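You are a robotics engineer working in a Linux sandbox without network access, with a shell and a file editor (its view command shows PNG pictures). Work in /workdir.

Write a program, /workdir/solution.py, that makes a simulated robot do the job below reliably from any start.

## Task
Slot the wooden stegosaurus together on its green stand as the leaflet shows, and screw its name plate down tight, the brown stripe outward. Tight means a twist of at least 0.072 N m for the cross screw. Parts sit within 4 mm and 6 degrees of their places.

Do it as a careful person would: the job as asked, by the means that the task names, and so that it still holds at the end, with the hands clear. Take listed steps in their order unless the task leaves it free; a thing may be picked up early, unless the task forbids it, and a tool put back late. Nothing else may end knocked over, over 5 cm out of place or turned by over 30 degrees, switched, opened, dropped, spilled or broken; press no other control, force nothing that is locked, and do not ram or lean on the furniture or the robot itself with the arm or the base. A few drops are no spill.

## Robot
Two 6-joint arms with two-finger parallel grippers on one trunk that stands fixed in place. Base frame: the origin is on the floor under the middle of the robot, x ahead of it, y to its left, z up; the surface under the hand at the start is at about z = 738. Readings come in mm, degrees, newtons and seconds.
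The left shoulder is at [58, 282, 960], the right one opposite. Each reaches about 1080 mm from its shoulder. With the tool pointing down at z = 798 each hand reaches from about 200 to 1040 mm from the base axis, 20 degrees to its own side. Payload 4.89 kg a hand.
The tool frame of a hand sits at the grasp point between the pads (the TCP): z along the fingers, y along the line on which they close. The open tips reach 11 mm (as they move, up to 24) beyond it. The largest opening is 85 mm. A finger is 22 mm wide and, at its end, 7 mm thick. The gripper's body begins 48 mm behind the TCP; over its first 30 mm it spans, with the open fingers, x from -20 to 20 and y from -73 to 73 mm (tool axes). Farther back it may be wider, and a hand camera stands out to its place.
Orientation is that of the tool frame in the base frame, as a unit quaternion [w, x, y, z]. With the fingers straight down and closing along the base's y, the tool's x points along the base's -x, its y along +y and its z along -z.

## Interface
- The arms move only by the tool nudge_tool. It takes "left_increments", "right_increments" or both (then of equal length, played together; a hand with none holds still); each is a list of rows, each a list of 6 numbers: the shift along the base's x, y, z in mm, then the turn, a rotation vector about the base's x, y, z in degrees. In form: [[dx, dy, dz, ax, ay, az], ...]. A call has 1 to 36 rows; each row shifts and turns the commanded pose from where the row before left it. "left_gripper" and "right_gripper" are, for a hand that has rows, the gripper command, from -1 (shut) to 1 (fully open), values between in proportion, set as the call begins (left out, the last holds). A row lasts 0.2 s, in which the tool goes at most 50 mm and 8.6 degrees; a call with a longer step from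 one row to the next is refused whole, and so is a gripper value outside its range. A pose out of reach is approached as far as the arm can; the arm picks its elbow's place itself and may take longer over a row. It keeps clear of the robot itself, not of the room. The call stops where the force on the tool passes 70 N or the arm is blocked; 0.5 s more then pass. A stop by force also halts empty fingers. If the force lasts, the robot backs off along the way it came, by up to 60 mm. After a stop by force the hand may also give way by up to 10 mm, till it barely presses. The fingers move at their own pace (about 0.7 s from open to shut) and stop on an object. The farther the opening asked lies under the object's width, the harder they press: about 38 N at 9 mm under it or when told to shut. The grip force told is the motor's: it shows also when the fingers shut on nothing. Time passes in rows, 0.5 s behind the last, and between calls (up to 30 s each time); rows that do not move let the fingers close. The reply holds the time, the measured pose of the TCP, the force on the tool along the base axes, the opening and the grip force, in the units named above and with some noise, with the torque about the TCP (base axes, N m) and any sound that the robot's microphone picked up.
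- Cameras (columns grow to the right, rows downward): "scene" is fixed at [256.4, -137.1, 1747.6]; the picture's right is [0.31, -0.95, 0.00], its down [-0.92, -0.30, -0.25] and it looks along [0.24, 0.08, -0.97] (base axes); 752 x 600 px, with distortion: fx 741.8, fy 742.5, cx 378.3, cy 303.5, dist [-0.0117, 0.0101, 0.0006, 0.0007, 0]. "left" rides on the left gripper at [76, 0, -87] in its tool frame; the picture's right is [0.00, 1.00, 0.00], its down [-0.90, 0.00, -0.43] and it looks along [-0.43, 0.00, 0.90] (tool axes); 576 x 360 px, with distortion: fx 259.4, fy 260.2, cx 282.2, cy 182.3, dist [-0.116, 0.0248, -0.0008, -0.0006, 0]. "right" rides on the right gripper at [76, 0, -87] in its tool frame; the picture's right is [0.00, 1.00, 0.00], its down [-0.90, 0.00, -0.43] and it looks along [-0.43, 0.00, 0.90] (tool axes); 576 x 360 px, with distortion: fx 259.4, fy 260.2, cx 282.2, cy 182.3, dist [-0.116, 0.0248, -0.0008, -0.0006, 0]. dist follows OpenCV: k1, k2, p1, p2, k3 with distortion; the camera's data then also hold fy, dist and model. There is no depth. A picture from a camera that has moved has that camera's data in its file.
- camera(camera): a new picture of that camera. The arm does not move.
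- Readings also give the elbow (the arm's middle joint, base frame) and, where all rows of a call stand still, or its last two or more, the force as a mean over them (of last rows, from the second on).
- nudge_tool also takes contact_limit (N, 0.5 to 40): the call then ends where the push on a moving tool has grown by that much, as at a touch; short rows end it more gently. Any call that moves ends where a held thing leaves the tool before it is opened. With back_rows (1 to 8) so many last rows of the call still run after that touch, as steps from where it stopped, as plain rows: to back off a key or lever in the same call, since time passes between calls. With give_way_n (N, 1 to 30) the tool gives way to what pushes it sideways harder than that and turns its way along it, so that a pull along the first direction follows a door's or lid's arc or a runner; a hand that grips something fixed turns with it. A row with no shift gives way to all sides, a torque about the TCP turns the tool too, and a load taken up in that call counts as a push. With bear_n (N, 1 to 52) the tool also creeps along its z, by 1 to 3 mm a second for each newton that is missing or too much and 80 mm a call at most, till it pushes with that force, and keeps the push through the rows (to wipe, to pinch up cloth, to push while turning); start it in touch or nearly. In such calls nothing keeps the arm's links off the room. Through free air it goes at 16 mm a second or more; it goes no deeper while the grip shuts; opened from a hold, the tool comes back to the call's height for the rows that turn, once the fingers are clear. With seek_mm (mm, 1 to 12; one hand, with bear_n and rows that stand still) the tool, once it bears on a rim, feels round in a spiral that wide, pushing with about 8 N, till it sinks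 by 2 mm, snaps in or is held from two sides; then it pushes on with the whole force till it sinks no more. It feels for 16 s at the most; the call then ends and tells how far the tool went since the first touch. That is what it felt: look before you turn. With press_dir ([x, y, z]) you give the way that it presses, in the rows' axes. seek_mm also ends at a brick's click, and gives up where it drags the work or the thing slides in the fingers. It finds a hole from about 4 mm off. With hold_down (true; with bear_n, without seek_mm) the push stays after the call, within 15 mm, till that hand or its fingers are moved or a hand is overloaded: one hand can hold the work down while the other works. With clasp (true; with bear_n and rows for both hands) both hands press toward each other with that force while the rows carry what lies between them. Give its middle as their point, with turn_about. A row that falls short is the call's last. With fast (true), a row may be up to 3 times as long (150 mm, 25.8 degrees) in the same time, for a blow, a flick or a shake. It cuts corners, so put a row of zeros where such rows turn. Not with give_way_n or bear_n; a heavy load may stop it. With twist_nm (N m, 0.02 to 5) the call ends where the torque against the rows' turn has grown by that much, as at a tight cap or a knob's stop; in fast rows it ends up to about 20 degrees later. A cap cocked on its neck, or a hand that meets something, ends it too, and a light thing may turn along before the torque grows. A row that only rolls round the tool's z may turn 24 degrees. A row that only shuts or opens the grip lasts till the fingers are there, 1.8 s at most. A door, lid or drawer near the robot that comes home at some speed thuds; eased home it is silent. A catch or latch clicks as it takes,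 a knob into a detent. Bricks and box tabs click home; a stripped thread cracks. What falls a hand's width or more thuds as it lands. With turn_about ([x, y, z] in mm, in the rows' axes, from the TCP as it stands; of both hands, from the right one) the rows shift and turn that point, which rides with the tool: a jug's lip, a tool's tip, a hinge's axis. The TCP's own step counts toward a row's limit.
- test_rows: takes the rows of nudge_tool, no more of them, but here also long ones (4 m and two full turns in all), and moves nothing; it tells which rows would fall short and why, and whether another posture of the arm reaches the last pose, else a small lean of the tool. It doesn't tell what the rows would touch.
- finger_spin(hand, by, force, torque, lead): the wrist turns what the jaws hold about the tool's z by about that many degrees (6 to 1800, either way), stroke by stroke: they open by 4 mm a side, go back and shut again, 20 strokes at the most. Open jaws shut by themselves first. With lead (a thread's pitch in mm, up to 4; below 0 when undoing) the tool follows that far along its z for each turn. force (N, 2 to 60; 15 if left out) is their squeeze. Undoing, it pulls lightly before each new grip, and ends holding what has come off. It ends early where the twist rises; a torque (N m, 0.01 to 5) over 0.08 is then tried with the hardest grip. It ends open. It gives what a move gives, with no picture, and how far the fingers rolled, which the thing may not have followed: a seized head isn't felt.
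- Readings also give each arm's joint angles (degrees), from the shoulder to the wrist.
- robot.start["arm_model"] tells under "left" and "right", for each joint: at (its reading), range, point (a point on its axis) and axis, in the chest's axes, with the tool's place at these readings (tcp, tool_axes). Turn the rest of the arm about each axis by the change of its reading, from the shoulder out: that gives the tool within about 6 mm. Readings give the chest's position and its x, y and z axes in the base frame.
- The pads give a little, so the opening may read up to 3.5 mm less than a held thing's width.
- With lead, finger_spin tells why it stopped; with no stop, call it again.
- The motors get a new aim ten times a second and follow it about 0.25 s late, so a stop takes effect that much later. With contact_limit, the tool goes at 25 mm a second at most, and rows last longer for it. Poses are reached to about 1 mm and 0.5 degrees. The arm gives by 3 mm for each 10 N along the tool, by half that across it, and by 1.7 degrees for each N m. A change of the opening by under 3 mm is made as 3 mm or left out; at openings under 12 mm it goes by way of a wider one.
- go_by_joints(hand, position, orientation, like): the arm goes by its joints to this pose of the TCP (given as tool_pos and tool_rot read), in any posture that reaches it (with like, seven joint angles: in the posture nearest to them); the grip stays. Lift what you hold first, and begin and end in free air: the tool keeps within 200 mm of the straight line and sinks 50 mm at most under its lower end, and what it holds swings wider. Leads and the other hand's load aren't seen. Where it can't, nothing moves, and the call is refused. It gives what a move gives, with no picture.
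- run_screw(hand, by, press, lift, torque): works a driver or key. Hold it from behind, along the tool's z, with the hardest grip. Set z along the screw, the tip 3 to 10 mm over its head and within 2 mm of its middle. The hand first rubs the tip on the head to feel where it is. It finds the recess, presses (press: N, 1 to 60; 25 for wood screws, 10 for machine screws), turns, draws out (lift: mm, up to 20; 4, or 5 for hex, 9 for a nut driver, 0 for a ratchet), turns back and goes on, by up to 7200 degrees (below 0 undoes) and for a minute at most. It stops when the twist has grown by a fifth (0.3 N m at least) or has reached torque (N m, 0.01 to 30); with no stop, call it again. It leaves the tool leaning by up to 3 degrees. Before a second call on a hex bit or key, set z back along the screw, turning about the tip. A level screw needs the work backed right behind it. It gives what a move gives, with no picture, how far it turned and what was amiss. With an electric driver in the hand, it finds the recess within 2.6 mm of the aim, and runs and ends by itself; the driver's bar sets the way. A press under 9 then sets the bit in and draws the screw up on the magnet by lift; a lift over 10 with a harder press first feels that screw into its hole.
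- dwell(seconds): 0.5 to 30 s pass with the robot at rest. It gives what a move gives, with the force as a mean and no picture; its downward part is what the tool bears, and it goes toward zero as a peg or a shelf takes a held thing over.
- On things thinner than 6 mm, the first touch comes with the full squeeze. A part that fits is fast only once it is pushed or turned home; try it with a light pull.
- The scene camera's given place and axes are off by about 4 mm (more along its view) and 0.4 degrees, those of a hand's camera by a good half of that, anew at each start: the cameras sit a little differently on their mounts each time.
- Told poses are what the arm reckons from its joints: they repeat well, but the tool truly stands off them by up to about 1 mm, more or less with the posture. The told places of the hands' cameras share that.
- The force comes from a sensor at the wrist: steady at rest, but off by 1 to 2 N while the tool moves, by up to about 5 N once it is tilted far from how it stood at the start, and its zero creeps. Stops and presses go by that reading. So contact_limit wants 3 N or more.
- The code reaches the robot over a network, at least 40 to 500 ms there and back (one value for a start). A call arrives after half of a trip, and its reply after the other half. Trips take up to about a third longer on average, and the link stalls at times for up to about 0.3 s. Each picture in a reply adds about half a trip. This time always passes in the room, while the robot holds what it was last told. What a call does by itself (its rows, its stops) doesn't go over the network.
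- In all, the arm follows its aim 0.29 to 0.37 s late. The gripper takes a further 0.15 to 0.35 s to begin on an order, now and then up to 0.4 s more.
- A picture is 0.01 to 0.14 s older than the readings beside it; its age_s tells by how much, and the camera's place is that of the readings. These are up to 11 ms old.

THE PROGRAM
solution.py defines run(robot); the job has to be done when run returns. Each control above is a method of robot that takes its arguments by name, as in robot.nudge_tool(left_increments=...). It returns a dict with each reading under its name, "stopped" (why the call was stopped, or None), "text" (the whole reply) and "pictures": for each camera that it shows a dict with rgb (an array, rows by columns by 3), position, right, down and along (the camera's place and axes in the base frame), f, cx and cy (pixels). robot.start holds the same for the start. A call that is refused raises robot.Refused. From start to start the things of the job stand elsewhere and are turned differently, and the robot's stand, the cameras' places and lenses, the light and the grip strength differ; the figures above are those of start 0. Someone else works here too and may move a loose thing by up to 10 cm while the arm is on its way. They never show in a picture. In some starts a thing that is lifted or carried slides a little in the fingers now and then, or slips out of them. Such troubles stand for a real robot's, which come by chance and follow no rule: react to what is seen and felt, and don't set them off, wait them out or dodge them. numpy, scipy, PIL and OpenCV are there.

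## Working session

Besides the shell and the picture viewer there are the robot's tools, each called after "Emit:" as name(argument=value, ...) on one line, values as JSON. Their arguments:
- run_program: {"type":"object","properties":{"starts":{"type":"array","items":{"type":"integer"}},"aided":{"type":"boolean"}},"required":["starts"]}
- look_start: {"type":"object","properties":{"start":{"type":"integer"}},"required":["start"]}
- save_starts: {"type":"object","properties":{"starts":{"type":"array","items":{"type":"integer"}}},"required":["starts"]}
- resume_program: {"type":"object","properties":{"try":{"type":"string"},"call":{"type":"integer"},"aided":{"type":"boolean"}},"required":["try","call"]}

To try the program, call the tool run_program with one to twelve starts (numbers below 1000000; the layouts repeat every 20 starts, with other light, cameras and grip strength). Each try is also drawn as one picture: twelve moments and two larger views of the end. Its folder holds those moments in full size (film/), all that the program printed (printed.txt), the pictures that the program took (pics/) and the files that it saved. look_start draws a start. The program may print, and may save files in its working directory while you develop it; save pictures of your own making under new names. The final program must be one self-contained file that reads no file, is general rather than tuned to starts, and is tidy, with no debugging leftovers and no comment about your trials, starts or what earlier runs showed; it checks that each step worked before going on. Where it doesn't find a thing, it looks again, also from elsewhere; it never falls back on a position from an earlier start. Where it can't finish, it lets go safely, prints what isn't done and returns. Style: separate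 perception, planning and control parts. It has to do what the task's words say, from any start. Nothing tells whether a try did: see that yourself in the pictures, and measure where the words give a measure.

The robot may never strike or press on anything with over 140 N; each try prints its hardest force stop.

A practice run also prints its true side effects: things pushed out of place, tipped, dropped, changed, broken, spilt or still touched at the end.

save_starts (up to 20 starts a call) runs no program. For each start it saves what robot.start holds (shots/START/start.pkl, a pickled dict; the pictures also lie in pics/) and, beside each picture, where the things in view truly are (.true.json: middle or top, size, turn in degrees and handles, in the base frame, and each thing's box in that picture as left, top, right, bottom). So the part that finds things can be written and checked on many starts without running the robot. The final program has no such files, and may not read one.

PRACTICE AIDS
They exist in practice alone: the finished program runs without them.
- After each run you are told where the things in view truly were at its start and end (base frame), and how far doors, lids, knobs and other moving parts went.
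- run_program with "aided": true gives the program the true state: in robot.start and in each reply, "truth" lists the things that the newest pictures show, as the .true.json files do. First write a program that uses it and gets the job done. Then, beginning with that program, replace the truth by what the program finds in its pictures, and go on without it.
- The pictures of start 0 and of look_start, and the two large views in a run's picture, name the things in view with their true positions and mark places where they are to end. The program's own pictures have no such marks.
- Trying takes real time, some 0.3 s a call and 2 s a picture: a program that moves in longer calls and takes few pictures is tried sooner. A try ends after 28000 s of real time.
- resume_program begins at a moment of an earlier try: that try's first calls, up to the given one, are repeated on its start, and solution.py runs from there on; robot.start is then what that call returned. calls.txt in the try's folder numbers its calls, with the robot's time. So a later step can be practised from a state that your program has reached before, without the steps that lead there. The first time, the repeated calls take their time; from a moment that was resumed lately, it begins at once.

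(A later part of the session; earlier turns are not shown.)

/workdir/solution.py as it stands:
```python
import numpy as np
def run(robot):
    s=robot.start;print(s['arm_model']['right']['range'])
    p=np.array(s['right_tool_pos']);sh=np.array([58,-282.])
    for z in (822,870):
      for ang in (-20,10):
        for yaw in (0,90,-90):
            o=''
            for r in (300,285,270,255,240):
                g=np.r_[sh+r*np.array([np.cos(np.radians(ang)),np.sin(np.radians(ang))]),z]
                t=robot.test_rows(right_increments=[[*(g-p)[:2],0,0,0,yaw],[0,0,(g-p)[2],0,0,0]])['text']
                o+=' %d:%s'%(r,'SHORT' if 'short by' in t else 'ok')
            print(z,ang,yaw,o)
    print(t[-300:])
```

```bash
cd /workdir/w; cat src/65_fitting.py
```

```text
class Fitting:
    """Brings what an arm holds to one of its seat's goals, while the other hand's camera looks on from the side."""

    TAPS = [0.8 * np.sqrt(i) * heading(137.5 * i) for i in range(9)]
    PROOF, FINGER_ROOM = LIKELY, 13.0

    def __init__(self, rig, arm, seat, goal):
        self.rig, self.world, self.arm, self.seat, self.part = rig, rig.world, arm, seat, arm.load
        self.base, self.helper = self.world.bodies[seat.base], self.world.other(arm)
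        self.place = inverse(self.base.pose) @ goal
        self.mates = [self.world.bodies[name] for name in seat.mates]
        self.attempt, self.free_force, self.post = 0, np.zeros(3), None

    def goal(self, height=0.0):
        return self.base.pose @ self.place @ shift(z=height)

    def tool(self, height, offset=np.eye(4)):
        return self.goal(height) @ offset @ inverse(self.arm.hold)

    def miss(self, point=(0, 0, 0)):
        """How far a point of the part is from where it belongs, in the part's axes."""
        return apply(inverse(self.goal()) @ self.part.pose, point) - point

    @property
    def levers(self):
        """Whether a push may lever the backbone off the legs."""
        return self.part.name in OVERHANGING and not self.helper.pinning

    def state(self, what): note("  ", what, inverse(self.goal()) @ self.part.pose, self.arm.force - self.free_force) #DEV
    def do(self):
        self.approach()
        for self.attempt in range(3):
            self.hover(self.seat.depth + 5)
            if self.enter() and self.press():
                self.release()
                return
            self.draw_out(self.seat.depth + 5)
            self.let_up()
        raise Trouble(f"the {self.part.name} didn't go in")

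    def approach(self):
        _TAG[0] = "put " + self.part.name #DEV
        self.rig.travel(self.arm, self.tool(self.seat.rise))
        self.arm.bound = self.tool(0)
        self.sight(self.watch())

    def watch(self):
        """Posts the other hand where it sees the part and its joint; gives its picture, if any, in a list."""
        cloud = self.part.shape.cloud
        joint = cloud[np.abs(cloud[:, 2] - self.seat.joint) < 14]
        points = apply(self.goal(self.seat.depth + 6), np.vstack([p[::max(1, len(p) // 25)] for p in (cloud, joint)]))
        closing, distance = bearing(self.arm.pose[:3, 1]), max(160.0, 0.85 * norm(np.ptp(points, axis=0)))
        stations = [(closing + side + swing, elevation, distance * scale)
                    for swings, scale in (((0, 20, -20), 1), ((0, 20, -20), 1.35), ((40, -40, 60, -60), 1.2))
                    for elevation in (28, 42) for swing in swings for side in (0, 180)]
        self.helper.set_fingers(FULL_OPENING)
        watching = self.rig.look(self.helper, points, stations, subject=self.part)
        self.post = self.helper.pose if watching else None
        return watching

    def pictures(self, watching=None):
        posted = self.post is not None and is_near(self.helper.pose, self.post, 5, 2)
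        return [self.rig.picture(self.arm)], watching or ([self.rig.picture(self.helper)] if posted else [])

    def sight(self, watching=None):
        own, watching = self.pictures(watching)
        sight_in(self.arm, own, watching, self.base.root, self.mates, self.world)
        if evidence(self.base.root, own + watching, self.world.besides()) < LIKELY:
            raise Missing(self.base.root)

    def hover(self, height):
        self.arm.feel(self.tool(height), 2.0)
        self.sight()
        self.free_force = self.arm.weigh()

    def hold_down(self):
        return self.rig.steady(self.helper, self.part)

    def let_up(self):
        if self.helper.pinning:
            self.helper.unpin()
            self.watch()

    def draw_out(self, height):
        """Lifts the part. Where a tight fit takes the stand along, the other hand has to hold that down."""
        engaged = self.arm.pose
        free = raised(engaged, max(0.0, height - self.miss()[2]))
        self.arm.follow([free], 2.0)
        if self.base.root.name == "stand" and not self.helper.pinning and self.arm.weigh()[2] < self.free_force[2] - 0.9:
            note("hangs", self.free_force, self.arm.force) #DEV
            self.arm.feel(engaged, 2.0, 6.0)
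            self.hold_down()
            self.arm.follow([free], 2.0)
            self.let_up()
            self.sight()

    def is_in(self):
        if self.levers:
            self.sight()
        return self.miss()[2] < self.seat.bite - 2.2

    def enter(self):
        """Taps on the seat, at the aim and then round it, and tells whether the part has sunk in."""
        for aside in self.TAPS:
            if self.miss()[2] < self.seat.depth + 2:
                self.draw_out(self.seat.depth + 3)
            self.tap(aside, 5.0)
            if self.is_in():
                return True
        return False

    def line_up(self, height, aside=(0, 0)):
        """Lowers the part to that height, over again till it gets there in line: going on down, the arm then stays so."""
        goal = raised(self.goal(self.seat.bite) @ shift(*aside), height - self.seat.bite)
        for _ in range(5):
            self.arm.aim, tool = self.arm.pose, goal @ inverse(self.arm.hold)
            touched = self.arm.follow([raised(tool, 2.5), tool], 1.3, contact_limit=5.0)
            if touched or norm((apply(self.part.pose, self.seat.joint * UP) - apply(goal, self.seat.joint * UP))[:2]) < 0.35:
                break
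        self.state("lined %d" % _) #DEV

    def tap(self, aside, force):
        lowest, force = (self.seat.bite - 4.5, 5.0) if self.levers else (self.seat.bite - 8, force)
        self.line_up(self.seat.depth + 3, aside)
        self.arm.feel(raised(self.arm.aim, lowest - self.miss()[2]), 0.9, force)
        self.state("tap") #DEV

    def press(self):
        """Pushes the part home, rocking it if it binds, and tells whether it went."""
        force = 5.0 if self.levers else 9.0
        for rock in (0, 1.2, -1.2):
            pose = self.part.pose @ about((0, 0, self.seat.joint), turn(rock, rock))
            self.arm.feel(raised(pose, -self.miss()[2] - Arm.GIVE * force) @ inverse(self.arm.hold), 0.8, force)
            self.state("pressed") #DEV
            if self.miss()[2] < 2:
                break
        return self.miss()[2] < self.seat.bite - 4

    def release(self):
        self.arm.let_go(self.FINGER_ROOM)
        self.part.base = self.base
        self.arm.lift()
        self.let_up()
        self.check()

    def check(self):
        own, watching = self.pictures()
        fit_root(self.base.root, own, watching, self.world)
        for part in self.mates + [self.part]:
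            fit_play(part, own + watching, self.world)
        note("seated", *[x for b in [self.part] + self.mates for x in (b.name, evidence(b, own + watching, self.world.besides()), inverse(SEATS[b.name].nearest(self.world, b)) @ b.pose)]); note_truth(self.part.name, *[b.name for b in self.mates]) #DEV
        if evidence(self.part, own + watching, self.world.besides()) < self.PROOF:
            raise Missing(self.part)


class JointFitting(Fitting):
    """Joins wood to wood. A joint grips more firmly than the work weighs, so the other hand holds that where it has to."""

    def do(self):
        """After a mishap, a part that is caught in its joint is left there."""
        try:
            super().do()
        except Trouble:
            if self.arm.load and self.is_caught():
                self.part.lost = True
                self.arm.let_go()
            raise

    def is_caught(self):
        return self.miss()[2] < self.seat.depth - 5 and norm(self.miss()[:2]) < 15

    def hover(self, height):
        super().hover(height)
        if self.levers:
            before = self.rig.picture(self.arm)
            if self.hold_down():
                follow_sway(self.base, before, self.rig.picture(self.arm), self.world)

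    def draw_out(self, height):
        if self.is_caught() and not self.hold_down():
            raise Trouble(f"the {self.part.name} is stuck")
        super().draw_out(height)


class NotchFitting(JointFitting):
    """Crossed notches. Where only one of them takes the other board, the part sticks half way and can slide along that."""

    def is_in(self):
        return super().is_in() and self.seat.height(self.world, self.part) < self.seat.bite - 2.2

    def work_in(self):
        """Gets a part that sticks half way into its joint, and tells whether it went."""
        if not self.is_in():
            self.sight()
            across = self.miss((self.seat.joint - NOTCH_DEPTH) * UP)[1]
            sidles = [functools.partial(self.sidle, step * np.sign(across)) for step in (0, -1.5, 1.5, -3, 3)]
            first = 2 * (abs(across) > 0.8)
            for remedy in sidles[:first] + [self.rub] + sidles[max(1, first):]:
                remedy()
                if self.is_in():
                    break
        return self.is_in()

    def sidle(self, across):
        """Walks the part to that place across the back by rocking it, which overcomes the joint's grip, and pushes on it."""
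        pivot, room = (self.seat.joint - NOTCH_DEPTH / 2) * UP, Room(self.world, self.arm)
        stroke = (across - self.miss(pivot)[1]) * self.goal()[:3, 1]

        def rocked(share, angle):
            return shift(*share * stroke + UP) @ self.part.pose @ about(pivot, turn(x=angle)) @ inverse(self.arm.hold)

        ends = [next((side * angle for angle in (6, 4, 2) if room.clearance(rocked(0, side * angle), loaded=False) > 2), 0) for side in (1, -1)]
        shares = np.linspace(0, 1, 4 + int(6 * norm(stroke)))
        self.arm.follow([rocked(share, ends[i % 2]) for i, share in enumerate(shares)] + [rocked(1, 0)], 4.0)
        self.state("sidled %s %s" % (across, ends)) #DEV
        self.arm.feel(raised(self.arm.aim, -8), 0.8, 5.0 if self.levers else 9.0)
        self.sight()
        self.state("pushed") #DEV

    def rub(self):
        """Bears on the part and slides it along the back, to either side, till it sinks or is held."""
        pinned = self.helper.pinning
        self.hold_down()
        way = self.goal()[:3, 0] * (-1 if self.miss(self.seat.joint * UP)[0] > 0 else 1)
        force, gone = max(1.0, self.free_force[2] + (4.0 if self.levers else 7.0)), 0
        for side, end in ((1, 8), (-1, -8), (1, 0)):
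            while side * gone < side * end and (self.arm.force - self.free_force) @ way * side > -9 and not self.is_in():
                self.arm.bear(force, 1.4 * side * way)
                gone += side
                self.state("rub %d" % gone) #DEV
        self.arm.bear(force, 0.7 * Arm.GIVE * ((self.arm.force - self.free_force) @ way) * way)
        self.state("eased") #DEV
        if not pinned:
            self.let_up()
        self.sight()


class RibFitting(NotchFitting):
    """The notches in the back are flared on their uphill side."""

    def enter(self):
        before, behind = np.interp(self.place[0, 3] + np.array([-0.6, 0.6]), list(BACK_LINE), list(BACK_LINE.values()))
        self.tap((self.place[0, 0] * (behind - before), 0), 8.0)
        return self.work_in()


class TailFitting(RibFitting):
    """The tail's middle ends flush with the back, so the fingers only start it in its joint; it is pushed home afterward."""

    FINGER_ROOM = 8.0

    def press(self):
        self.arm.follow([raised(self.arm.pose, max(0.0, TAIL_START - self.miss()[2]))])
        self.state("started") #DEV
        return True


class LegFitting(Fitting):
    """The feet have no lead-in: leaning, they find the slot with one edge, which is then pushed to its wall and righted."""

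    TAPS = [0.42 * np.sqrt(i) * heading(137.5 * i) for i in range(12)]

    def leaning(self, side, angle, across=0.0, along=0.0, height=0.0):
        lean = about((side * BOARD / 2, 0, 0), turn(y=side * angle))
        return self.tool(self.seat.depth + height, shift(side * across, along) @ lean)

    def choose_lean(self):
        for angle, alone in itertools.product((25, 18, 12), (False, True)):
            room = Room(self.world, self.arm, alone=alone)
            for side in (1, -1):
                if all(room.clearance(self.leaning(side, angle, height=z), loaded=False) > Room.MARGIN for z in (-3, 8)):
                    if alone:
                        self.rig.park(self.helper)
                    return side, angle
        return None

    def enter(self):
        choice = self.choose_lean()
        if not choice:
            return super().enter()
        side, angle = choice
        self.arm.move(self.leaning(side, angle, -1.7, 0, 7))
        for along in (0, 0.7, -0.7, 0, 1.4, -1.4):
            self.arm.feel(self.leaning(side, angle, -1.7, along, 2), 2.0)
            self.arm.feel(self.leaning(side, angle, -1.7, along, -4), 0.6, 3.0)
            _, along, height = self.miss((side * BOARD / 2, 0, 0)) - self.seat.depth * UP
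            note("   tap", angle, along, height) #DEV
            if height < -0.036 * angle:
                break
        way = [(1, -0.7), (1, 0.3)] + [(1 - share, 1.3 + 1.2 * share) for share in np.linspace(0, 1, 11)]
        self.arm.follow([self.leaning(side, share * angle, across, along, height - 0.3) for share, across in way])
        self.arm.feel(raised(self.arm.aim, -7), 0.8, 9.0)
        self.state("rolled") #DEV
        return self.miss()[2] < self.seat.depth - 3


class BackboneFitting(NotchFitting):
    """The legs rock in their slots, so the backbone is drawn along their tops, beside their notches, till they are in its own."""

    def offset(self, height, along, across=3.0, pitch=-0.8):
        return self.tool(self.seat.depth + height, shift(along, across) @ about((0, 0, self.seat.joint), turn(y=pitch)))

    def draw_out(self, height):
        """A pull would take the legs out of the stand."""
        if self.is_caught():
            raise Trouble("the backbone is stuck")
        super().draw_out(height)

    def enter(self):
        start = -4.5 - self.attempt
        self.arm.feel(self.offset(5, start), 2.0)
        self.arm.feel(self.offset(-4, start), 0.6, 3.0)
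        self.state("touch") #DEV
        touch = self.miss()[2] - self.seat.depth
        way = [self.offset(touch - 0.8, start), self.offset(-0.7, -1), self.offset(-1, 3), self.offset(-2, 6)]
        self.arm.follow(way + [self.offset(-6, 4, 2.5, 0)], 0.7, contact_limit=14.0)
        self.state("swept") #DEV
        if self.miss()[2] > self.seat.depth - 3.5:
            return False
        self.sight()
        self.arm.follow([self.offset(-11.5, 0, -0.8, 0), self.offset(-19, 0, -0.4, 0)], 0.7, contact_limit=10.0)
        self.sight()
        self.state("bridge") #DEV
        return self.work_in()


class PlateFitting(Fitting):
    """The plate is only laid down, with its holes over those of the stand."""

    PROOF = 0.5

    def watch(self):
        return []

    def enter(self):
        self.line_up(3)
        self.arm.feel(raised(self.arm.aim, -7), 0.6, 3.0)
        self.state("laid") #DEV
        return self.miss()[2] < 4

    def press(self):
        return True


class ScrewFitting(Fitting):
    """The screw drops as far as its thread, which the fingers then start."""

    TAPS = [0.85 * np.sqrt(i) * heading(137.5 * i) for i in range(14)]

    def watch(self):
        return []

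    def sight(self, watching=None):
        """The shiny screw shows poorly, so the first taps go by how it was gripped."""
        super().sight()
        if not self.attempt:
            self.arm.hold = self.arm.gripped

    def enter(self):
        on_plate = apply(inverse(self.place), self.place[:3, 3] * (0.8, 1, 1))
        self.arm.feel(self.tool(self.seat.depth + 6, shift(*on_plate)), 2.0)
        self.arm.feel(self.tool(0, shift(*on_plate)), 0.6, 3.0)
        self.state("gauge") #DEV
        self.arm.hold = self.arm.hold @ shift(z=self.seat.depth - self.miss()[2])
        self.arm.gripped = self.arm.hold
        return self.sink_below(self.seat.depth, np.zeros(3)) and self.sink_below(self.seat.depth - PLATE_HEIGHT, self.miss())

    def sink_below(self, level, middle):
        """Taps round a middle till the tip has passed a level: that of the plate's top, or that of the stand's."""
        for aside in self.TAPS:
            if self.miss()[2] > level - 1.5:
                offset = shift(*(middle + aside)[:2])
                self.arm.follow([raised(self.arm.aim, 1.2), self.tool(level + 1.5, offset)], 3.0)
                self.arm.feel(self.tool(-3, offset), 0.5, 3.0)
                self.state("tap") #DEV
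        return self.miss()[2] <= level - 1.5

    def press(self):
        head = apply(self.part.pose, (SCREW_LENGTH - 3.5) * UP)
        upright = frame(head + finger_reach(SCREW_HEAD) * UP, -UP, self.arm.pose[:3, 1])
        self.arm.let_go()
        if self.arm.chain.solve(upright) is not None and not self.arm.feel(upright, 2.0):
            self.arm.call("finger_spin", hand=self.arm.side, by=900, force=15, lead=THREAD_PITCH, torque=0.03)
        return True


class Tightening(Fitting):
    """Works the screwdriver that an arm holds till a screw is tight."""

    TORQUE, RECESS_DEPTH, BACKLASH = 0.14, 4.0, 3.0

    @staticmethod
    def seat_on(screw):
        return Seat("stand", raised(SEATS[screw.name].pose, SCREW_LENGTH - THREAD_DEPTH), 0, 25, (), turns=ANY_WAY)

    def do(self):
        self.approach()
        for _ in range(8):
            self.hover(THREAD_DEPTH + 3)
            self.rig.park(self.helper)
            self.arm.feel(self.tool(THREAD_DEPTH + 3), 2.0)
            reply = self.arm.call("run_screw", hand=self.arm.side, by=2400, press=10, lift=4, torque=self.TORQUE)
            self.state("driven") #DEV
            twisted = "twist" in (reply["stopped"] or "")
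            tight = twisted and self.miss()[2] < 2 - self.RECESS_DEPTH
            if twisted:
                self.arm.follow([self.part.pose @ turn(z=self.BACKLASH) @ inverse(self.arm.hold)])
            self.draw_out(THREAD_DEPTH + 5)
            note_truth("cross", "plate") #DEV
            if tight:
                self.arm.bound = None
                return
        raise Trouble("a screw didn't get tight")


FITTINGS = {"name plate": PlateFitting, "screw 1": ScrewFitting, "screw 2": ScrewFitting, "screwdriver": Fitting,
            "short legs": LegFitting, "tall legs": LegFitting, "backbone": BackboneFitting, "tail spikes": TailFitting,
            "head": JointFitting}
```

```bash
cd /workdir/w; cat src/35_search.py
```

```text
# ======================================================================================
# Perception: finding things
# ======================================================================================

# Evidence from which a thing is taken to be where it was fitted, no other place is tried, and no wider fit.
LIKELY, SURE, CLEAR = 0.24, 0.38, 0.6


class Chart:
    """A square of the table's plan, onto whose levels the pictures are laid."""

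    CELL, COARSE = 3.0, 6

    def __init__(self, pictures, middle, span):
        self.pictures, self.count = pictures, int(2 * span / self.CELL / self.COARSE) * self.COARSE
        self.corner = np.asarray(middle, float)[:2] - span
        self._layers, self._levels = {}, {}

    def _layer(self, z):
        """For each picture, the pixel that shows each cell of the level, and that pixel's weight."""
        if z not in self._layers:
            ticks = (np.arange(0, self.count, self.COARSE) + (self.COARSE - 1) / 2) * self.CELL
            x, y = np.meshgrid(ticks + self.corner[0], ticks + self.corner[1])
            self._layers[z] = [np.float32(p.project(np.dstack([x, y, np.full_like(x, z)]))) for p in self.pictures]
        maps = [cv2.resize(coarse, (self.count, self.count)) for coarse in self._layers[z]]
        return [(pixels, sample(picture.open_view, pixels)) for picture, pixels in zip(self.pictures, maps)]

    def level(self, colour, z):
        """For each cell of the level, the share of the pictures that have the colour there."""
        z = 4 * round(z / 4)
        if (colour, z) not in self._levels:
            self._levels = {key: level for key, level in self._levels.items() if key[0] == colour}
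            layer = self._layer(z)
            votes = sum(sample(p.tint(colour), pixels) * weight for p, (pixels, weight) in zip(self.pictures, layer))
            self._levels[colour, z] = votes / (sum(weight for _, weight in layer) + 0.7)
        return self._levels[colour, z]

    def fill(self, shape, pose):
        """The share of the shape at this pose that has its colour."""
        points = apply(pose, shape.faces[::max(1, len(shape.faces) // 40)])
        cells = np.clip(np.int32(np.round((points[:, :2] - self.corner) / self.CELL)), 0, self.count - 1)
        return np.mean([self.level(shape.colour, z)[row, column] for (column, row), z in zip(cells, points[:, 2])])

    def _match(self, colour, points, weights):
        total = np.zeros((self.count, self.count), np.float32)
        for (x, y, z), weight in zip(points, weights):
            dx, dy = (int(np.clip(round(v / self.CELL), 1 - self.count, self.count - 1)) for v in (x, y))
            here = np.s_[max(-dy, 0):self.count - max(dy, 0), max(-dx, 0):self.count - max(dx, 0)]
            there = np.s_[max(dy, 0):self.count + min(dy, 0), max(dx, 0):self.count + min(dx, 0)]
            total[here] += np.float32(weight) * self.level(colour, z)[there]
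        return total

    def guesses(self, shape, rest, count):
        """The poses, turned and shifted from the resting one, at which the shape best fills a patch of its colour."""
        random = np.random.default_rng(0)
        halo = shape.points + 7 * unit(shape.left + shape.right)
        halo = halo[cdist(halo, shape.cloud).min(1) > 6]
        inside = np.vstack([shape.faces, shape.points - unit(shape.left + shape.right)])
        if not shape.tinted.all():
            inside = shape.points[shape.tinted]
        lowest = apply(rest, shape.points)[:, 2].min()
        inside, halo = (random.permutation(p[p[:, 2] < lowest + 105])[:70] for p in (apply(rest, inside), apply(rest, halo)))
        weights = np.r_[np.full(len(inside), 1 / len(inside)), np.full(len(halo), -0.8 / len(halo))]
        peaks = []
        for yaw in np.arange(0, 360, 6 if shape.radius > 60 else 15):
            score = self._match(shape.colour, apply(turn(z=yaw), np.vstack([inside, halo])), weights)
            for _ in range(count):
                _, best, _, cell = cv2.minMaxLoc(score)
                peaks.append((best, shift(*(self.corner + self.CELL * np.array(cell))) @ turn(z=yaw) @ rest))
                cv2.circle(score, cell, 6, -1, -1)
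        chosen = []
        for score, pose in sorted(peaks, key=lambda peak: -peak[0])[:40 * count]:
            if len(chosen) < count and score > 0.05 and not any(is_near(pose, other, 16, 28) for other in chosen):
                chosen.append(pose)
        return chosen


def best_pictures(body, pictures, others, count):
    """The pictures that show the most of the body, and largest."""
    cloud = body.cloud[::max(1, len(body.shape.cloud) // 60)]
    others = [other for other in others if other is not body]
    worth = np.array([picture.shows(cloud, others).mean() / norm(picture.eye - body.middle) for picture in pictures])
    return [pictures[i] for i in np.argsort(-worth)[:count] if worth[i] > 0]


def prominence(screw, pictures, others):
    """About 2 where a lying screw stands out from its surround as rough and grey; well below 1 at other things."""
    def blurred(plan, width):
        return cv2.GaussianBlur(plan, (0, 0), 2 * width)

    x, y = np.meshgrid(*[np.arange(-24, 24, 0.5)] * 2)
    points = apply(shift(*screw.middle) @ turn(z=bearing(screw.pose[:3, 2])), np.dstack([x, y, 0 * x]))
    inside, ring = (np.abs(x) < 8) & (np.abs(y) < np.where(x > 3, 4.5, 2.5)), np.abs(np.hypot(x / 16, y / 13) - 1.15) < 0.15
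    ratios = []
    for picture in pictures:
        open_ring = picture.shows(points[ring], others)
        if open_ring.mean() > 0.3 and picture.shows(points[inside], others).mean() > 0.7:
            rgb = sample(picture.rgb, picture.project(points))
            grey, coloured = np.log(rgb.mean(2) + 20), np.ptp(blurred(rgb, 1), axis=2) / (rgb.max(2) + 15)
            dy, dx = np.gradient(blurred(grey, 0.7))
            xx, yy, xy = blurred(dx * dx, 2), blurred(dy * dy, 2), blurred(dx * dy, 2)
            corners = np.sqrt(np.maximum(2 * (xx + yy) - np.hypot(2 * (xx - yy), 4 * xy), 0))
            detail = blurred(np.abs(blurred(grey, 0.7) - blurred(grey, 2.5)), 1)
            rough = np.prod([plan[inside].mean() / (np.percentile(plan[ring][open_ring], 70) + 0.02) for plan in (corners, detail)])
            ratios.append(np.sqrt(rough) * ramp(coloured[inside].mean() - 0.7 * np.percentile(coloured[ring][open_ring], 30), 0.16, 0.08))
    return float(np.median(ratios)) / 1.5 if ratios else 0.0


def evidence(body, pictures, others):
    """From 0 to about 0.7: how well the pictures bear out the body's edges and its colour."""
    shape, score = body.shape, agreement(body, pictures, others)
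    if shape is SHAPES["screw"] and abs(body.pose[2, 2]) < 0.3:
        return score * min(2.0, prominence(body, pictures, [other for other in others if other is not body]))
    if not shape.colour or not score:
        return score
    skin = shape.faces if shape.tinted.all() else shape.points[shape.tinted]
    points, within = (apply(body.pose, p) for p in (skin, np.clip(skin, shape.box.low + 1.5, shape.box.high - 1.5)))
    tints = [sample(p.tint(shape.colour), p.project(within)[None])[0, p.shows(points, {body, *others})] for p in pictures]
    return score * float(ramp(np.concatenate(tints + [[0]]).mean(), 0.08, 0.4))


def likeliest(name, guesses, pictures, others, spread=(3, 3, 0.5, 0, 0, 4)):
    """The body that is fitted from the guess that the pictures bear out best, and how well they do."""
    best, most = None, 0.0
    for pose in guesses:
        body = Body(name, shape_of(name), pose)
        views = best_pictures(body, pictures, others, 5)
        level = inverse(pose) @ shift(*body.middle)
        Fit([body], views, [Freedom([body], spread, level)], others).search().refine()
        score = evidence(body, views, others)
        if score > most and is_possible(body, others):
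            best, most = body, score
    return best, most


def is_possible(body, others):
    """Whether the body has room of its own and, if it is the leaflet, faces the robot from beyond the rest."""
    if body.name == "leaflet":
        return body.pose[0, 1] > 0.5 and all(apply(inverse(body.pose), other.middle)[1] < 0 for other in others)
    return not any(overlap(body, other) for other in others)


def overlap(body, other):
    """Whether most of the body lies inside the other one."""
    if norm(body.middle - other.middle) > other.shape.radius:
        return False
    points = apply(inverse(other.pose), body.cloud)
    return np.mean(np.min([block.distance(points) for block in other.shape.blocks], axis=0) < 1.5) > 0.8


def distinct(shape, poses):
    """The poses without those at which the shape fills much the same space as at an earlier one."""
    kept = []
    for pose in poses:
        cloud = apply(pose, shape.cloud[::7])
        if all(cdist(cloud, apply(other, shape.cloud)).min(1).max() > 7 for other in kept):
            kept.append(pose)
    return kept


def stripe_contrast(plate, pictures, others):
    """How much darker the plate is where its stripe should be than along its other long edge."""
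    lines = [apply(plate.pose, [(x, y, PLATE_HEIGHT) for x in range(-44, 45, 4)]) for y in (-STRIPE_Y, STRIPE_Y)]
    ratios = [[0.0]]
    for picture in pictures:
        stripe, plain = (sample(picture.rgb, picture.project(line)[None])[0, :, 1] + 1 for line in lines)
        ratios.append(np.log(plain / stripe)[picture.shows(lines[0], others) & picture.shows(lines[1], others)])
    return float(np.median(np.concatenate(ratios)))


def right_way_round(plate, pictures, others):
    """The plate's pose with its stripe where the pictures show it; with none in sight it lies face down."""
    contrast = stripe_contrast(plate, best_pictures(plate, pictures, others, 4), others)
    if abs(contrast) < 0.15:
        return plate.pose @ shift(z=PLATE_HEIGHT) @ turn(x=180)
    return plate.pose if contrast > 0 else plate.pose @ turn(z=180)


def green_patches(pictures, level):
    """The middles of the green patches that may be the stand, the likeliest first."""
    patches = []
    for picture in pictures:
        for outline in cv2.findContours(np.uint8(picture.tint("green") > 0.5), cv2.RETR_EXTERNAL, cv2.CHAIN_APPROX_NONE)[0]:
            plan = picture.on_level(outline[:, 0], level)
            share = cv2.contourArea(np.float32(plan[:, :2])) / (STAND_LENGTH * STAND_WIDTH)
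            if len(outline) > 40 and 0.15 < share < 1.5 and 200 < plan[:, 0].mean() < 1100:
                patches.append((abs(share - 1), plan.mean(0)))
    return [middle for _, middle in sorted(patches, key=lambda patch: patch[0])]


def weighted_median(values, weights):
    order = np.argsort(values, axis=0)
    running = np.cumsum(np.take_along_axis(weights, order, 0), axis=0)
    middle = np.take_along_axis(order, np.argmax(running >= running[-1] / 2, axis=0)[None], 0)
    return np.take_along_axis(values, middle, 0)[0]


def table_marks(pictures, points, bodies):
    """For a grid of points on the table: how rough, how unlike its surround, how coloured and how often seen each is."""
    layers, views = [], []
    for picture in pictures:
        rgb = cv2.GaussianBlur(picture.rgb, (0, 0), 0.6)
        grey = rgb.mean(2)
        window = 2 * int(np.clip(16 * picture.focal[0] / (picture.eye[2] - points[0, 0, 2]), 8, 40)) + 1
        ground = np.float32(cv2.medianBlur(np.uint8(np.clip(grey, 0, 255)), window))
        rough = np.sqrt(np.maximum(cv2.cornerMinEigenVal(np.log(grey + 20), window // 8 * 2 + 1), 0)) * window
        unlike = np.abs(grey - ground) / (ground + 1) * (ground > 35)
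        coloured = np.ptp(cv2.GaussianBlur(rgb, (0, 0), 1), axis=2) / (rgb.max(2) + 15)
        view = picture.open_view.copy()
        for body in bodies:
            for block in body.shape.blocks:
                picture.blank(view, apply(body.pose, block.skin(8)))
        pixels = picture.project(points)
        layers.append(sample(np.dstack([rough, unlike, coloured]), pixels))
        views.append(sample(cv2.erode(view, np.ones((7, 7), np.uint8)), pixels) > 0.99)
    weights = [np.float32(view / norm(points - picture.eye) ** 3) for view, picture in zip(views, pictures)]
    rows = [weighted_median(np.array(values), np.dstack([shares] * 3)) for values, shares in zip(zip(*layers), zip(*weights))]
    return [*cv2.split(np.array(rows)), np.float32(sum(views))]


def glints(pictures, middle, span, bodies, thorough):
    """The places of small, rough, colourless things on the bare table, the clearest first."""
    cell = 1.5
    ticks = np.arange(-span, span, cell)
    points = np.dstack([*np.meshgrid(ticks, ticks), np.zeros((len(ticks),) * 2)]) + middle
    rough, unlike, coloured, seen = table_marks(pictures, points, bodies)

    def around(plan, blur, radius=0, percentile=50):
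        plan = cv2.GaussianBlur(plan, (0, 0), blur / cell)
        steps = {tuple(np.int32(np.round(heading(angle)[:2] * radius / cell))) for angle in range(0, 360, 20)}
        return np.percentile([np.roll(plan, step, (0, 1)) for step in steps], percentile, axis=0)

    score = np.maximum(np.minimum(around(rough, 2.5), 4.5) - around(rough * (seen > 0), 1.5, 17, 80), 0)
    score *= np.minimum(around(unlike, 3), 0.3) / (1 + 3 * around(unlike * (seen > 0), 1, 14, 80))
    score *= ramp(np.maximum(around(coloured, 2), around(coloured * (seen > 0), 1, 14, 80)), 0.2, 0.1)
    views, margin = (2, 5) if thorough else (3, 13)
    return peaks(score * (cv2.erode(seen, cv2.getStructuringElement(cv2.MORPH_ELLIPSE, (margin, margin))) >= views), points, 0.15)


def peaks(score, points, least):
    """The points of a grid at which a score has its highest peaks."""
    places = []
    while len(places) < 12 and score.max() > least:
        column, row = cv2.minMaxLoc(score)[3]
        places.append(points[row, column])
        cv2.circle(score, (column, row), 9, 0, -1)
    return places


def blots(pictures, body, bodies):
    """The places of small grey things on the broad tops of a coloured body."""
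    places = []
    for block in (block for block in body.shape.blocks if (block.high - block.low)[:2].min() > 30):
        x, y = np.meshgrid(*[np.arange(low + 3, high - 3, 1.5) for low, high in zip(block.low[:2], block.high[:2])])
        points = apply(body.pose @ block.pose, np.dstack([x, y, np.full_like(x, block.high[2] + LYING_HEIGHT)]))
        votes, seen = np.zeros(x.shape), np.full(x.shape, 0.5)
        for picture in pictures:
            shown = picture.shows(points.reshape(-1, 3), bodies).reshape(x.shape)
            if shown.sum() > 100:
                rgb = sample(picture.rgb, picture.project(points))
                grey, coloured = rgb.mean(2), np.ptp(rgb, axis=2) / (rgb.max(2) + 15)
                votes += shown * ramp(coloured / (np.median(coloured[shown]) + 0.01), 0.7, 0.4) * ramp(grey / (np.median(grey[shown]) + 1), 0.25, 0.5)
                seen += shown
        score = np.float32(votes / seen)
        places += peaks(cv2.GaussianBlur(score, (0, 0), 1.5) - cv2.GaussianBlur(score, (0, 0), 6), points, 0.25)
    return places


def lying_screw(place, yaw):
    """The pose of a screw that lies on the table with its middle at this place and its tip that way."""
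    return shift(*place) @ turn(z=yaw) @ turn(y=-78) @ shift(z=-SCREW_LENGTH / 2)


def resting_poses(name, level, fallen):
    """The poses, but for place and yaw, in which a thing is set out on the table, or lies on a level after a fall."""
    if not fallen:
        heights = {"stand": STAND_HEIGHT, "backbone": REST_FLOOR, "screwdriver": DRIVER_FLOOR, "name plate": PLATE_SHELF}
        return [shift(z=level + heights.get(name, RACK_FLOOR * (name in RACKED)))]
    turns = {"backbone": [turn(x=90), turn(x=-90)], "head": [turn(x=angle) for angle in (0, 90, -90, 180)] + [turn(y=90)],
             "screwdriver": [turn(y=80)], "name plate": [turn()]}.get(name, [turn(y=90)])
    return [shift(z=level - apply(pose, shape_of(name).points)[:, 2].min()) @ pose for pose in turns]


def hints(name, world):
    """Where a thing is likely to be, given its seat and the holders and the held things that are known."""
    def slots(rack):
        return RACK_PITCH * (np.arange(len(RACKS[rack])) - (len(RACKS[rack]) - 1) / 2)

    offsets = {}
    if name in RACKS:
        offsets = {part: [shift(x, 0, -RACK_FLOOR) for x in slots(name)] for part in RACKS[name]}
    elif name in RACKED:
        offsets = {rack: [shift(x, 0, RACK_FLOOR) for x in slots(rack)] for rack in RACKS}
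    elif name == "backbone rest":
        offsets = {"backbone": [shift(z=-REST_FLOOR)]}
    elif name == "fittings stand":
        offsets = {"screwdriver": [turn(z=yaw) @ shift(-DRIVER_X, 0, -DRIVER_FLOOR) for yaw in range(0, 360, 8)]}
    elif name == "name plate":
        offsets = {"fittings stand": [shift(PLATE_X, 0, PLATE_SHELF) @ turn(z=yaw) for yaw in (0, 180)]}
    if name in SEATS and SEATS[name].is_ready(world):
        offsets[SEATS[name].base] = [raised(SEATS[name].pose, share * SEATS[name].bite) for share in (0, 0.5, 1)]
    return [world.bodies[other].pose @ offset for other in offsets if other in world.bodies for offset in offsets[other]]


def find(name, chart, world, fallen=False):
    """The body of that name, if the chart's pictures show it."""
    shape, others = shape_of(name), world.besides(*world.group(world.bodies[name]) if name in world.bodies else ())
    guesses = sorted(hints(name, world), key=lambda pose: -chart.fill(shape, pose))
    best, most = likeliest(name, distinct(shape, guesses[:16])[:6], chart.pictures, others)
    flat, aslant = (3, 3, 0.5, 0, 0, 4), (3, 3, 4, 7, 7, 5)
    falls = [(world.table + height, True, spread) for spread in (flat, aslant) for height in (0, STAND_HEIGHT)]
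    for level, lying, spread in [(world.table, False, flat)] + falls * fallen:
        for rest in resting_poses(name, level, lying):
            if most < SURE:
                body, score = likeliest(name, distinct(shape, chart.guesses(shape, rest, 8))[:5], chart.pictures, others, spread)
                best, most = (body, score) if score > most else (best, most)
    if name == "screwdriver" and best:
        best, most = likeliest(name, [best.pose @ turn(z=yaw) for yaw in range(0, 180, 15)], chart.pictures, others)
    note("find", name, most, best and best.pose) #DEV
    if most < LIKELY:
        return None
    if name == "name plate":
        best.pose = right_way_round(best, chart.pictures, others)
    return best


def find_stand(picture, near, table):
    """The stand in a picture from a camera that isn't calibrated yet, over a table of uncertain height."""
    guesses = Chart([picture], near, 300).guesses(SHAPES["stand"], shift(z=table + STAND_HEIGHT), 4)
    stand, _ = likeliest("stand", guesses, [picture], [], (4, 4, 12, 0, 0, 3))
    if stand:
        stand, score = likeliest("stand", [stand.pose, stand.pose @ turn(z=180)], [picture], [], (3, 3, 6, 0, 0, 2))
        note("stand", score, stand.pose) #DEV
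        if score > LIKELY:
            return stand
    return None


def calibrate(stand, pictures, height_spread):
    """Fits the stand and the mount of the camera that took the pictures; gives the mount's correction, or None."""
    mount = Freedom(pictures, (2, 2, 3, 0.3, 0.3, 0.3), separately=True)
    fit = Fit([stand], pictures, [Freedom([stand], (3, 3, height_spread, 0, 0, 2)), mount]).search().refine((4, 3, 2, 1.5, 1))
    turned = Body("stand", stand.shape, stand.pose @ turn(z=180))
    if agreement(turned, pictures) > agreement(stand, pictures):
        stand.pose = turned.pose
    fit.refine((1, 0.8, 0.8))
    note("calibrated", stand.pose, inverse(pictures[0].told) @ pictures[0].pose, np.array([agreement(stand, [p]) for p in pictures])) #DEV
    if min(agreement(stand, [picture]) for picture in pictures) < LIKELY:
        return None
    return inverse(pictures[0].told) @ pictures[0].pose


def finger_offset(hand, pictures):
    """How far the open fingers stand aside from their told place, as the hand's own pictures have it."""
    offsets = []
    for picture in map(copy.copy, pictures):
        told, picture.screens = picture.told @ inverse(hand.mount), []
        tips = Body("tips", finger_tips(FULL_OPENING), told)
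        Fit([tips], [picture], [Freedom([tips], (1, 1, 1, 0, 0, 0))]).search().refine()
        offsets.append((inverse(told) @ tips.pose)[1, 3])
    return shift(y=np.median(offsets))


def refit(body, pictures, world):
    """Fits a body anew near where it was, first along with what it sits in, and gives the evidence for it."""
    others, level = world.besides(), inverse(body.pose) @ shift(*body.middle)
    sway = 90 / body.shape.radius
    together = Freedom(dict.fromkeys([body, *world.group(body.root)]), (1.5, 1.5, 0.3, 0, 0, sway), level)
    Fit(list(dict.fromkeys([body, body.root])), pictures, [together], others).search().refine()
    Fit([body], pictures, [Freedom([body], (0.7, 0.7, 0.3, 0.5, 0.5, sway / 3), level)], others).refine()
    return evidence(body, pictures, others)


def find_screw(name, place, pictures, others):
    """The screw that lies at about this place, if close pictures show one."""
    guesses = [lying_screw(place, yaw) for yaw in range(0, 360, 30)]
    screw, score = likeliest(name, guesses, pictures, others, (2, 2, 0.3, 0, 0, 10))
    note("screw", place, score, screw and screw.pose) #DEV
    return screw if score > SURE else None


def fit_hold(hand, pictures, world):
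    """Finds how far the load has slid and turned between the pads, and gives the freedom that it has left there."""
    load, others, gripped = hand.load, world.besides(), hand.pose @ hand.gripped
    pads = inverse(hand.gripped) @ shift(z=finger_reach(hand.opening) - 6)
    cant, trials = 3 if load.name.startswith("screw") else 0, []
    for scale in (0.5, 1.5, 4) if load.shape.colour else (0.5,):
        load.pose = gripped
        slide = Freedom([load], (2 * scale, 0.35, 2 * scale, cant * scale, 4 * scale, 0), pads)
        Fit([load], pictures, [slide], others).search().search().refine()
        trials.append((evidence(load, pictures, others) - 0.015 * scale, load.pose))
        if trials[-1][0] > CLEAR:
            break
    load.pose = max(trials, key=lambda trial: trial[0])[1]
    if not is_near(load.pose, gripped, 2.5, 3):
        hand.gripped = inverse(hand.pose) @ load.pose
    return Freedom([load], (1, 0.3, 1, 0.5 + cant, 2, 0.5), pads)


def fit_root(root, own, watching, world):
    """Fits a body that stands on the table, as a hand's own pictures have it; gives the freedoms left."""
    pictures, group, others = own + watching, world.group(root), world.besides()
    height = resting_poses(root.name, world.table, False)[0][2, 3]
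    world.move(root, frame([*root.pose[:2, 3], height], UP, root.pose[:3, 1]))
    for scale in (1, 2.5):
        Fit([root], pictures, [Freedom(group, scale * np.array([2, 2, 0.3, 0, 0, 1]))], others).search().refine((1.5,))
        if evidence(root, pictures, others) > SURE:
            break
    freedoms = [Freedom(group, (1.5, 1.5, 1, 0.2, 0.2, 0.7))] + [Freedom([p], (1, 1, 1, 0.3, 0.3, 0.3)) for p in watching]
    Fit([root], pictures, freedoms, others).refine((2, 1.2))
    return freedoms


def fit_play(part, pictures, world):
    """Fits a part within the play that it has in its seat, be it home or not, and gives that freedom."""
    seat, group, others = SEATS[part.name], world.group(part), world.besides()
    play, home = Freedom(group, seat.play, shift(z=seat.joint)), seat.nearest(world, part)
    starts = [home, part.pose] + [raised(home, height) for height in np.arange(3, seat.bite + 1, 3)]
    if part.name == "backbone":
        starts += [home @ about((side * SLOT_X, 0, seat.joint), turn(y=side * angle)) for angle in (1.5, 3, 5) for side in (1, -1)]
    trials = []
    for pose in starts:
        world.move(part, pose)
        Fit([part], pictures, [play], others).search().refine((1.2,))
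        trials.append((evidence(part, pictures, others) - 0.025 * bool(trials), part.pose))
        if trials[-1][0] > CLEAR:
            break
    world.move(part, max(trials, key=lambda trial: trial[0])[1])
    return play


def sight_in(hand, own, watching, root, loose, world):
    """Fits what the hand holds, the body that it is bound for and some loose parts on that, all in one."""
    freedoms = fit_root(root, own, watching, world)
    freedoms.append(fit_hold(hand, own + watching, world))
    freedoms += [fit_play(part, own + watching, world) for part in loose]
    Fit([hand.load, root, *loose], own + watching, freedoms, world.besides()).refine((1.2, 0.8, 0.7))
    note("  sighted", inverse(hand.pose @ hand.hold) @ hand.load.pose, np.array([evidence(b, [p], world.besides()) for b in (hand.load, root, *loose) for p in own + watching]), *[inverse(SEATS[b.name].nearest(world, b)) @ b.pose for b in loose]) #DEV
    hand.hold = inverse(hand.pose) @ hand.load.pose


def follow_sway(backbone, before, after, world):
    """Moves the backbone as two pictures from one place show it to have swayed or sunk under a push."""
    group, start, fitted = world.group(backbone), backbone.pose, []
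    if SEATS["backbone"].height(world, backbone) > 2:
        fit_play(backbone, [after], world)
        return
    for picture in (before, after):
        for _ in range(2):
            Fit([backbone], [picture], [Freedom(group, (1.6, 0.6, 0, 0, 0, 0))], world.besides()).search().refine()
        fitted.append(backbone.pose)
    world.move(backbone, start @ inverse(fitted[0]) @ fitted[1])
    note("  swayed", inverse(start) @ fitted[0], inverse(start) @ backbone.pose) #DEV


def sight_offer(giver, own, taking, world):
    """Fits what a hand offers, along with its finger tips, as the picture of the hand that is to take it has them."""
    load, tips = giver.load, Body("tips", finger_tips(giver.opening), giver.pose)
    taking.screens = [(block, margin) for block, margin in taking.screens if block.distance(tips.cloud).min() > margin]
    slide = fit_hold(giver, [own], world)
    stand_off = Freedom([tips, load, own], (1, 1, 1, 0.3, 0.3, 0.3))
    Fit([tips, load], [taking], [stand_off], world.besides()).search().refine((1.5,))
    Fit([tips, load], [own, taking], [slide, stand_off], world.besides()).refine()
    note("  offered", inverse(giver.pose) @ tips.pose, inverse(tips.pose @ giver.hold) @ load.pose, np.array([evidence(b, [p], world.besides()) for b, p in ((load, own), (load, taking), (tips, taking))])) #DEV
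```

```bash
cd /workdir/w; cat dev.py o.sh ed.py build.sh t39.py; ls /workdir; ls /workdir/runs 2>/dev/null | tail -20
```

```text
# ---- development wrapper ----
import pickle, time, traceback, warnings; warnings.filterwarnings("ignore", "Gimbal")
_LOG = []; _OUT = [None]; _LAST = {}; _TAG = ['']
np.set_printoptions(precision=2, suppress=True, linewidth=170)
def pp(T): return '[%.2f %.2f %.2f | %.2f %.2f %.2f]' % (*T[:3, 3], *Rotation.from_matrix(T[:3, :3]).as_euler('xyz', degrees=True))
def note(*a):
    print('%6.1f c%d p%d' % (_LAST.get('t', 0), _Spy.n, len(_LOG)), *[pp(x) if isinstance(x, np.ndarray) and x.shape == (4, 4) else '%.2f' % x if isinstance(x, float) else x for x in a], file=_OUT[0], flush=True)
_TRUE = {'short legs': 'short leg', 'tall legs': 'tall leg', 'tail spikes': 'tail spike', 'screw 1': 'cross', 'screw 2': 'cross', 'backbone': 'dinosaur backbone'}
def note_truth(*names):
    T = [t for l in _LOG[-2:][::-1] if l['n'] >= _Spy.n - 1 for t in l['truth'] or [] if 'centre' in t]
    S = [t for t in T if t['name'] == 'dinosaur stand']; out = {}
    for t in T:
        if any(_TRUE.get(n, n) in t['name'] for n in names):
            rel = ' rel%s' % apply(inverse(shift(*S[0]['centre']) @ turn(z=S[0]['yaw']) @ shift(z=8)), t['centre']).round() if S and t['name'] != 'dinosaur stand' else ''
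            out['%s %s y%d t%d%s' % (t['name'][-9:], np.int32(t['centre']), t['yaw'], t['tilt'], rel)] = 1
    if out: note('   TRUTH', '; '.join(out))
class _Spy:
    n = 0; world = None
    def __init__(s, r): s.r = r; s.start = r.start; s.Refused = r.Refused; _LAST.update({k: v for k, v in r.start.items() if k not in ('pictures', 'truth', 'arm_model')})
    def __getattr__(s, name):
        def f(**k):
            d = getattr(s.r, name)(**k); _Spy.n += 1
            if name == 'camera':
                w = _Spy.world; pic = dict(d['pictures'][k['camera']])
                pic['rgb'] = cv2.imencode('.png', np.asarray(pic['rgb'], np.uint8))[1]
                _LOG.append(dict(tag=_TAG[0], h=k['camera'], pic=pic, st=dict(_LAST), truth=d.get('truth'), n=_Spy.n,
                                 corr={h.side: h.correction.copy() for h in w.hands} if w else None, table=w.table if w else None,
                                 bodies={n: b.pose.copy() for n, b in w.bodies.items()} if w else None,
                                 loads={h.side: (h.load.name, h.hold.copy()) for h in w.hands if h.load}, bench=w.bench, bases={n: b.base and b.base.name for n, b in w.bodies.items()}))
            elif 't' in d:
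                _LAST.update({k: v for k, v in d.items() if k not in ('pictures', 'truth', 'text')})
                h = k.get('hand') or ('left' if 'left_increments' in k else 'right')
                print('c%d' % _Spy.n, name, h, {a: np.round(np.sum(b, 0), 1).tolist() + [len(b)] if 'incr' in a else b for a, b in k.items()}, d[h + '_tool_pos'], d[h + '_contact_force'], d[h + '_torque'], d[h + '_width'], d['stopped'], d.get('heard'), file=open('calls.log', 'a'))
                ex = [l[:200] for l in d['text'].split('\n') if not l.startswith(('t:', 'left_', 'right_', 'chest', 'stops so')) and 'joints allow' not in l and 'as was asked' not in l]
                if ex: note('   >', name, {a: b for a, b in k.items() if 'incr' not in a}, ex)
            return d
        return f
def restore(robot, run, i):
    l = pickle.load(open('/workdir/runs/%s/log.pkl' % run, 'rb'))[i]
    st = pickle.load(open('/workdir/runs/%s/start.pkl' % run, 'rb')); robot.start = st; pickle.dump(st, open('start.pkl', 'wb'))
    rig = Rig(robot); w = rig.world; w.table = l['table']
    for n, T in l['bodies'].items(): w.bodies[n] = Body(n, shape_of(n), T)
    for n, b in l['bases'].items(): w.bodies[n].base = w.bodies.get(b)
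    w.fence_off(); now = robot.dwell(seconds=0.5)
    for a in rig.arms:
        a.correction = l['corr'][a.side]
        if a.side in l['loads']: a.load, a.hold = w.bodies[l['loads'][a.side][0]], l['loads'][a.side][1]; a.gripped = a.hold
        a.read(now); a.aim = a.pose
    return rig
_run = run
_World = World
class World(_World):
    def __init__(s, *a): super().__init__(*a); _Spy.world = s
def run(robot):
    _OUT[0] = open('out.txt', 'w'); t = time.process_time()
    pickle.dump(dict(robot.start), open('start.pkl', 'wb'))
    try: _run(_Spy(robot))
    except Exception:
        note(traceback.format_exc()); print(traceback.format_exc()[-100:])
    finally:
        note('cpu', time.process_time() - t); pickle.dump(_LOG, open('log.pkl', 'wb'))
#!/bin/bash
# o.sh START|RUN [pattern] [width] [from step] [to step]: newest out.txt of that start, without the survey
case $1 in *_*) f=/workdir/runs/$1;; *) f=$(ls -d /workdir/runs/*_start$1 | tail -1);; esac; echo $f
sed -n "/${4:-.}/,/${5:-NEVER}/p" $f/out.txt | grep -v -E ' p([0-9]|1[0-9]|20) (find|stand |calib|touch [0-9])' | grep -E "${2:-.}" | sed "s/  */ /g; s/\[ /[/g; s/^ *[0-9.]* //; s/{'hand.*} //; s/\(\.[0-9]\)[0-9]\( [-0-9|]\|\]\)/\1\2/g" | cut -c1-${3:-200}
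"""ed helper: sub(file, old, new) ; cut(file, start, end, new) replaces from start up to (not including) end"""
import glob
def _f(n): return glob.glob('/workdir/w/src/%s*'%n)[0] if n[0].isdigit() else '/workdir/w/'+n
def sub(n,a,b):
    s=open(_f(n)).read(); assert s.count(a)==1,(n,a,s.count(a)); open(_f(n),'w').write(s.replace(a,b))
def cut(n,a,e,b):
    s=open(_f(n)).read(); assert s.count(a)==1,(n,a,s.count(a)); i=s.index(a); j=s.index(e,i+1) if e else len(s); open(_f(n),'w').write(s[:i]+b+s[j:])
#!/bin/bash
# build.sh final | build.sh dev [extra.py]   (lines ending in "#DEV" exist only in dev builds)
cd /workdir/w
if [ "$1" = final ]; then cat src/*.py | grep -v '#DEV$' > ../solution.py; else cat src/*.py $2 dev.py > ../solution.py; fi
python -c "import ast;ast.parse(open('/workdir/solution.py').read())"; wc -l ../solution.py
import re,glob,numpy as np
for f in sorted(glob.glob('/workdir/runs/0[34][09]*/out.txt')):
    if '/030' in f: continue
    C={l.split()[0]:l for l in open(f.replace('out.txt','calls.log'))};O=open(f).read().split('\n')
    ft=lambda n:' '.join(re.findall(r'\[[^\]]*\]',C['c%d'%n].split('} ')[-1])[1:3]).replace(',','') if 'c%d'%n in C else ''
    for i,l in enumerate(O):
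        if 'driven' in l:
            n=int(l.split()[1][1:]);hang=any('hangs' in m for m in O[i:i+4]);tw='twist' in C['c%d'%n]
            if tw or hang: print(f.split('/')[-2][1:].replace('_start',':'),'HANG' if hang else '    ','tw' if tw else '  ',re.sub(r'(\.\d)\d',r'\1',re.search(r'driven (\[[^\]]*\])',l)[1]),ft(n-1).split('] ')[1],ft(n),ft(n+1).split('] ')[1],ft(n+2).split('] ')[1])
pics
runs
shots
solution.py
start0
w
035_start45
035_start49
035_start50
036_start50
037_start44
037_start50
038_start50
039_start60
039_start61
039_start62
039_start63
039_start64
039_start69
040_start61
040_start62
040_start65
040_start67
040_start68
040_start69
041_start62
```

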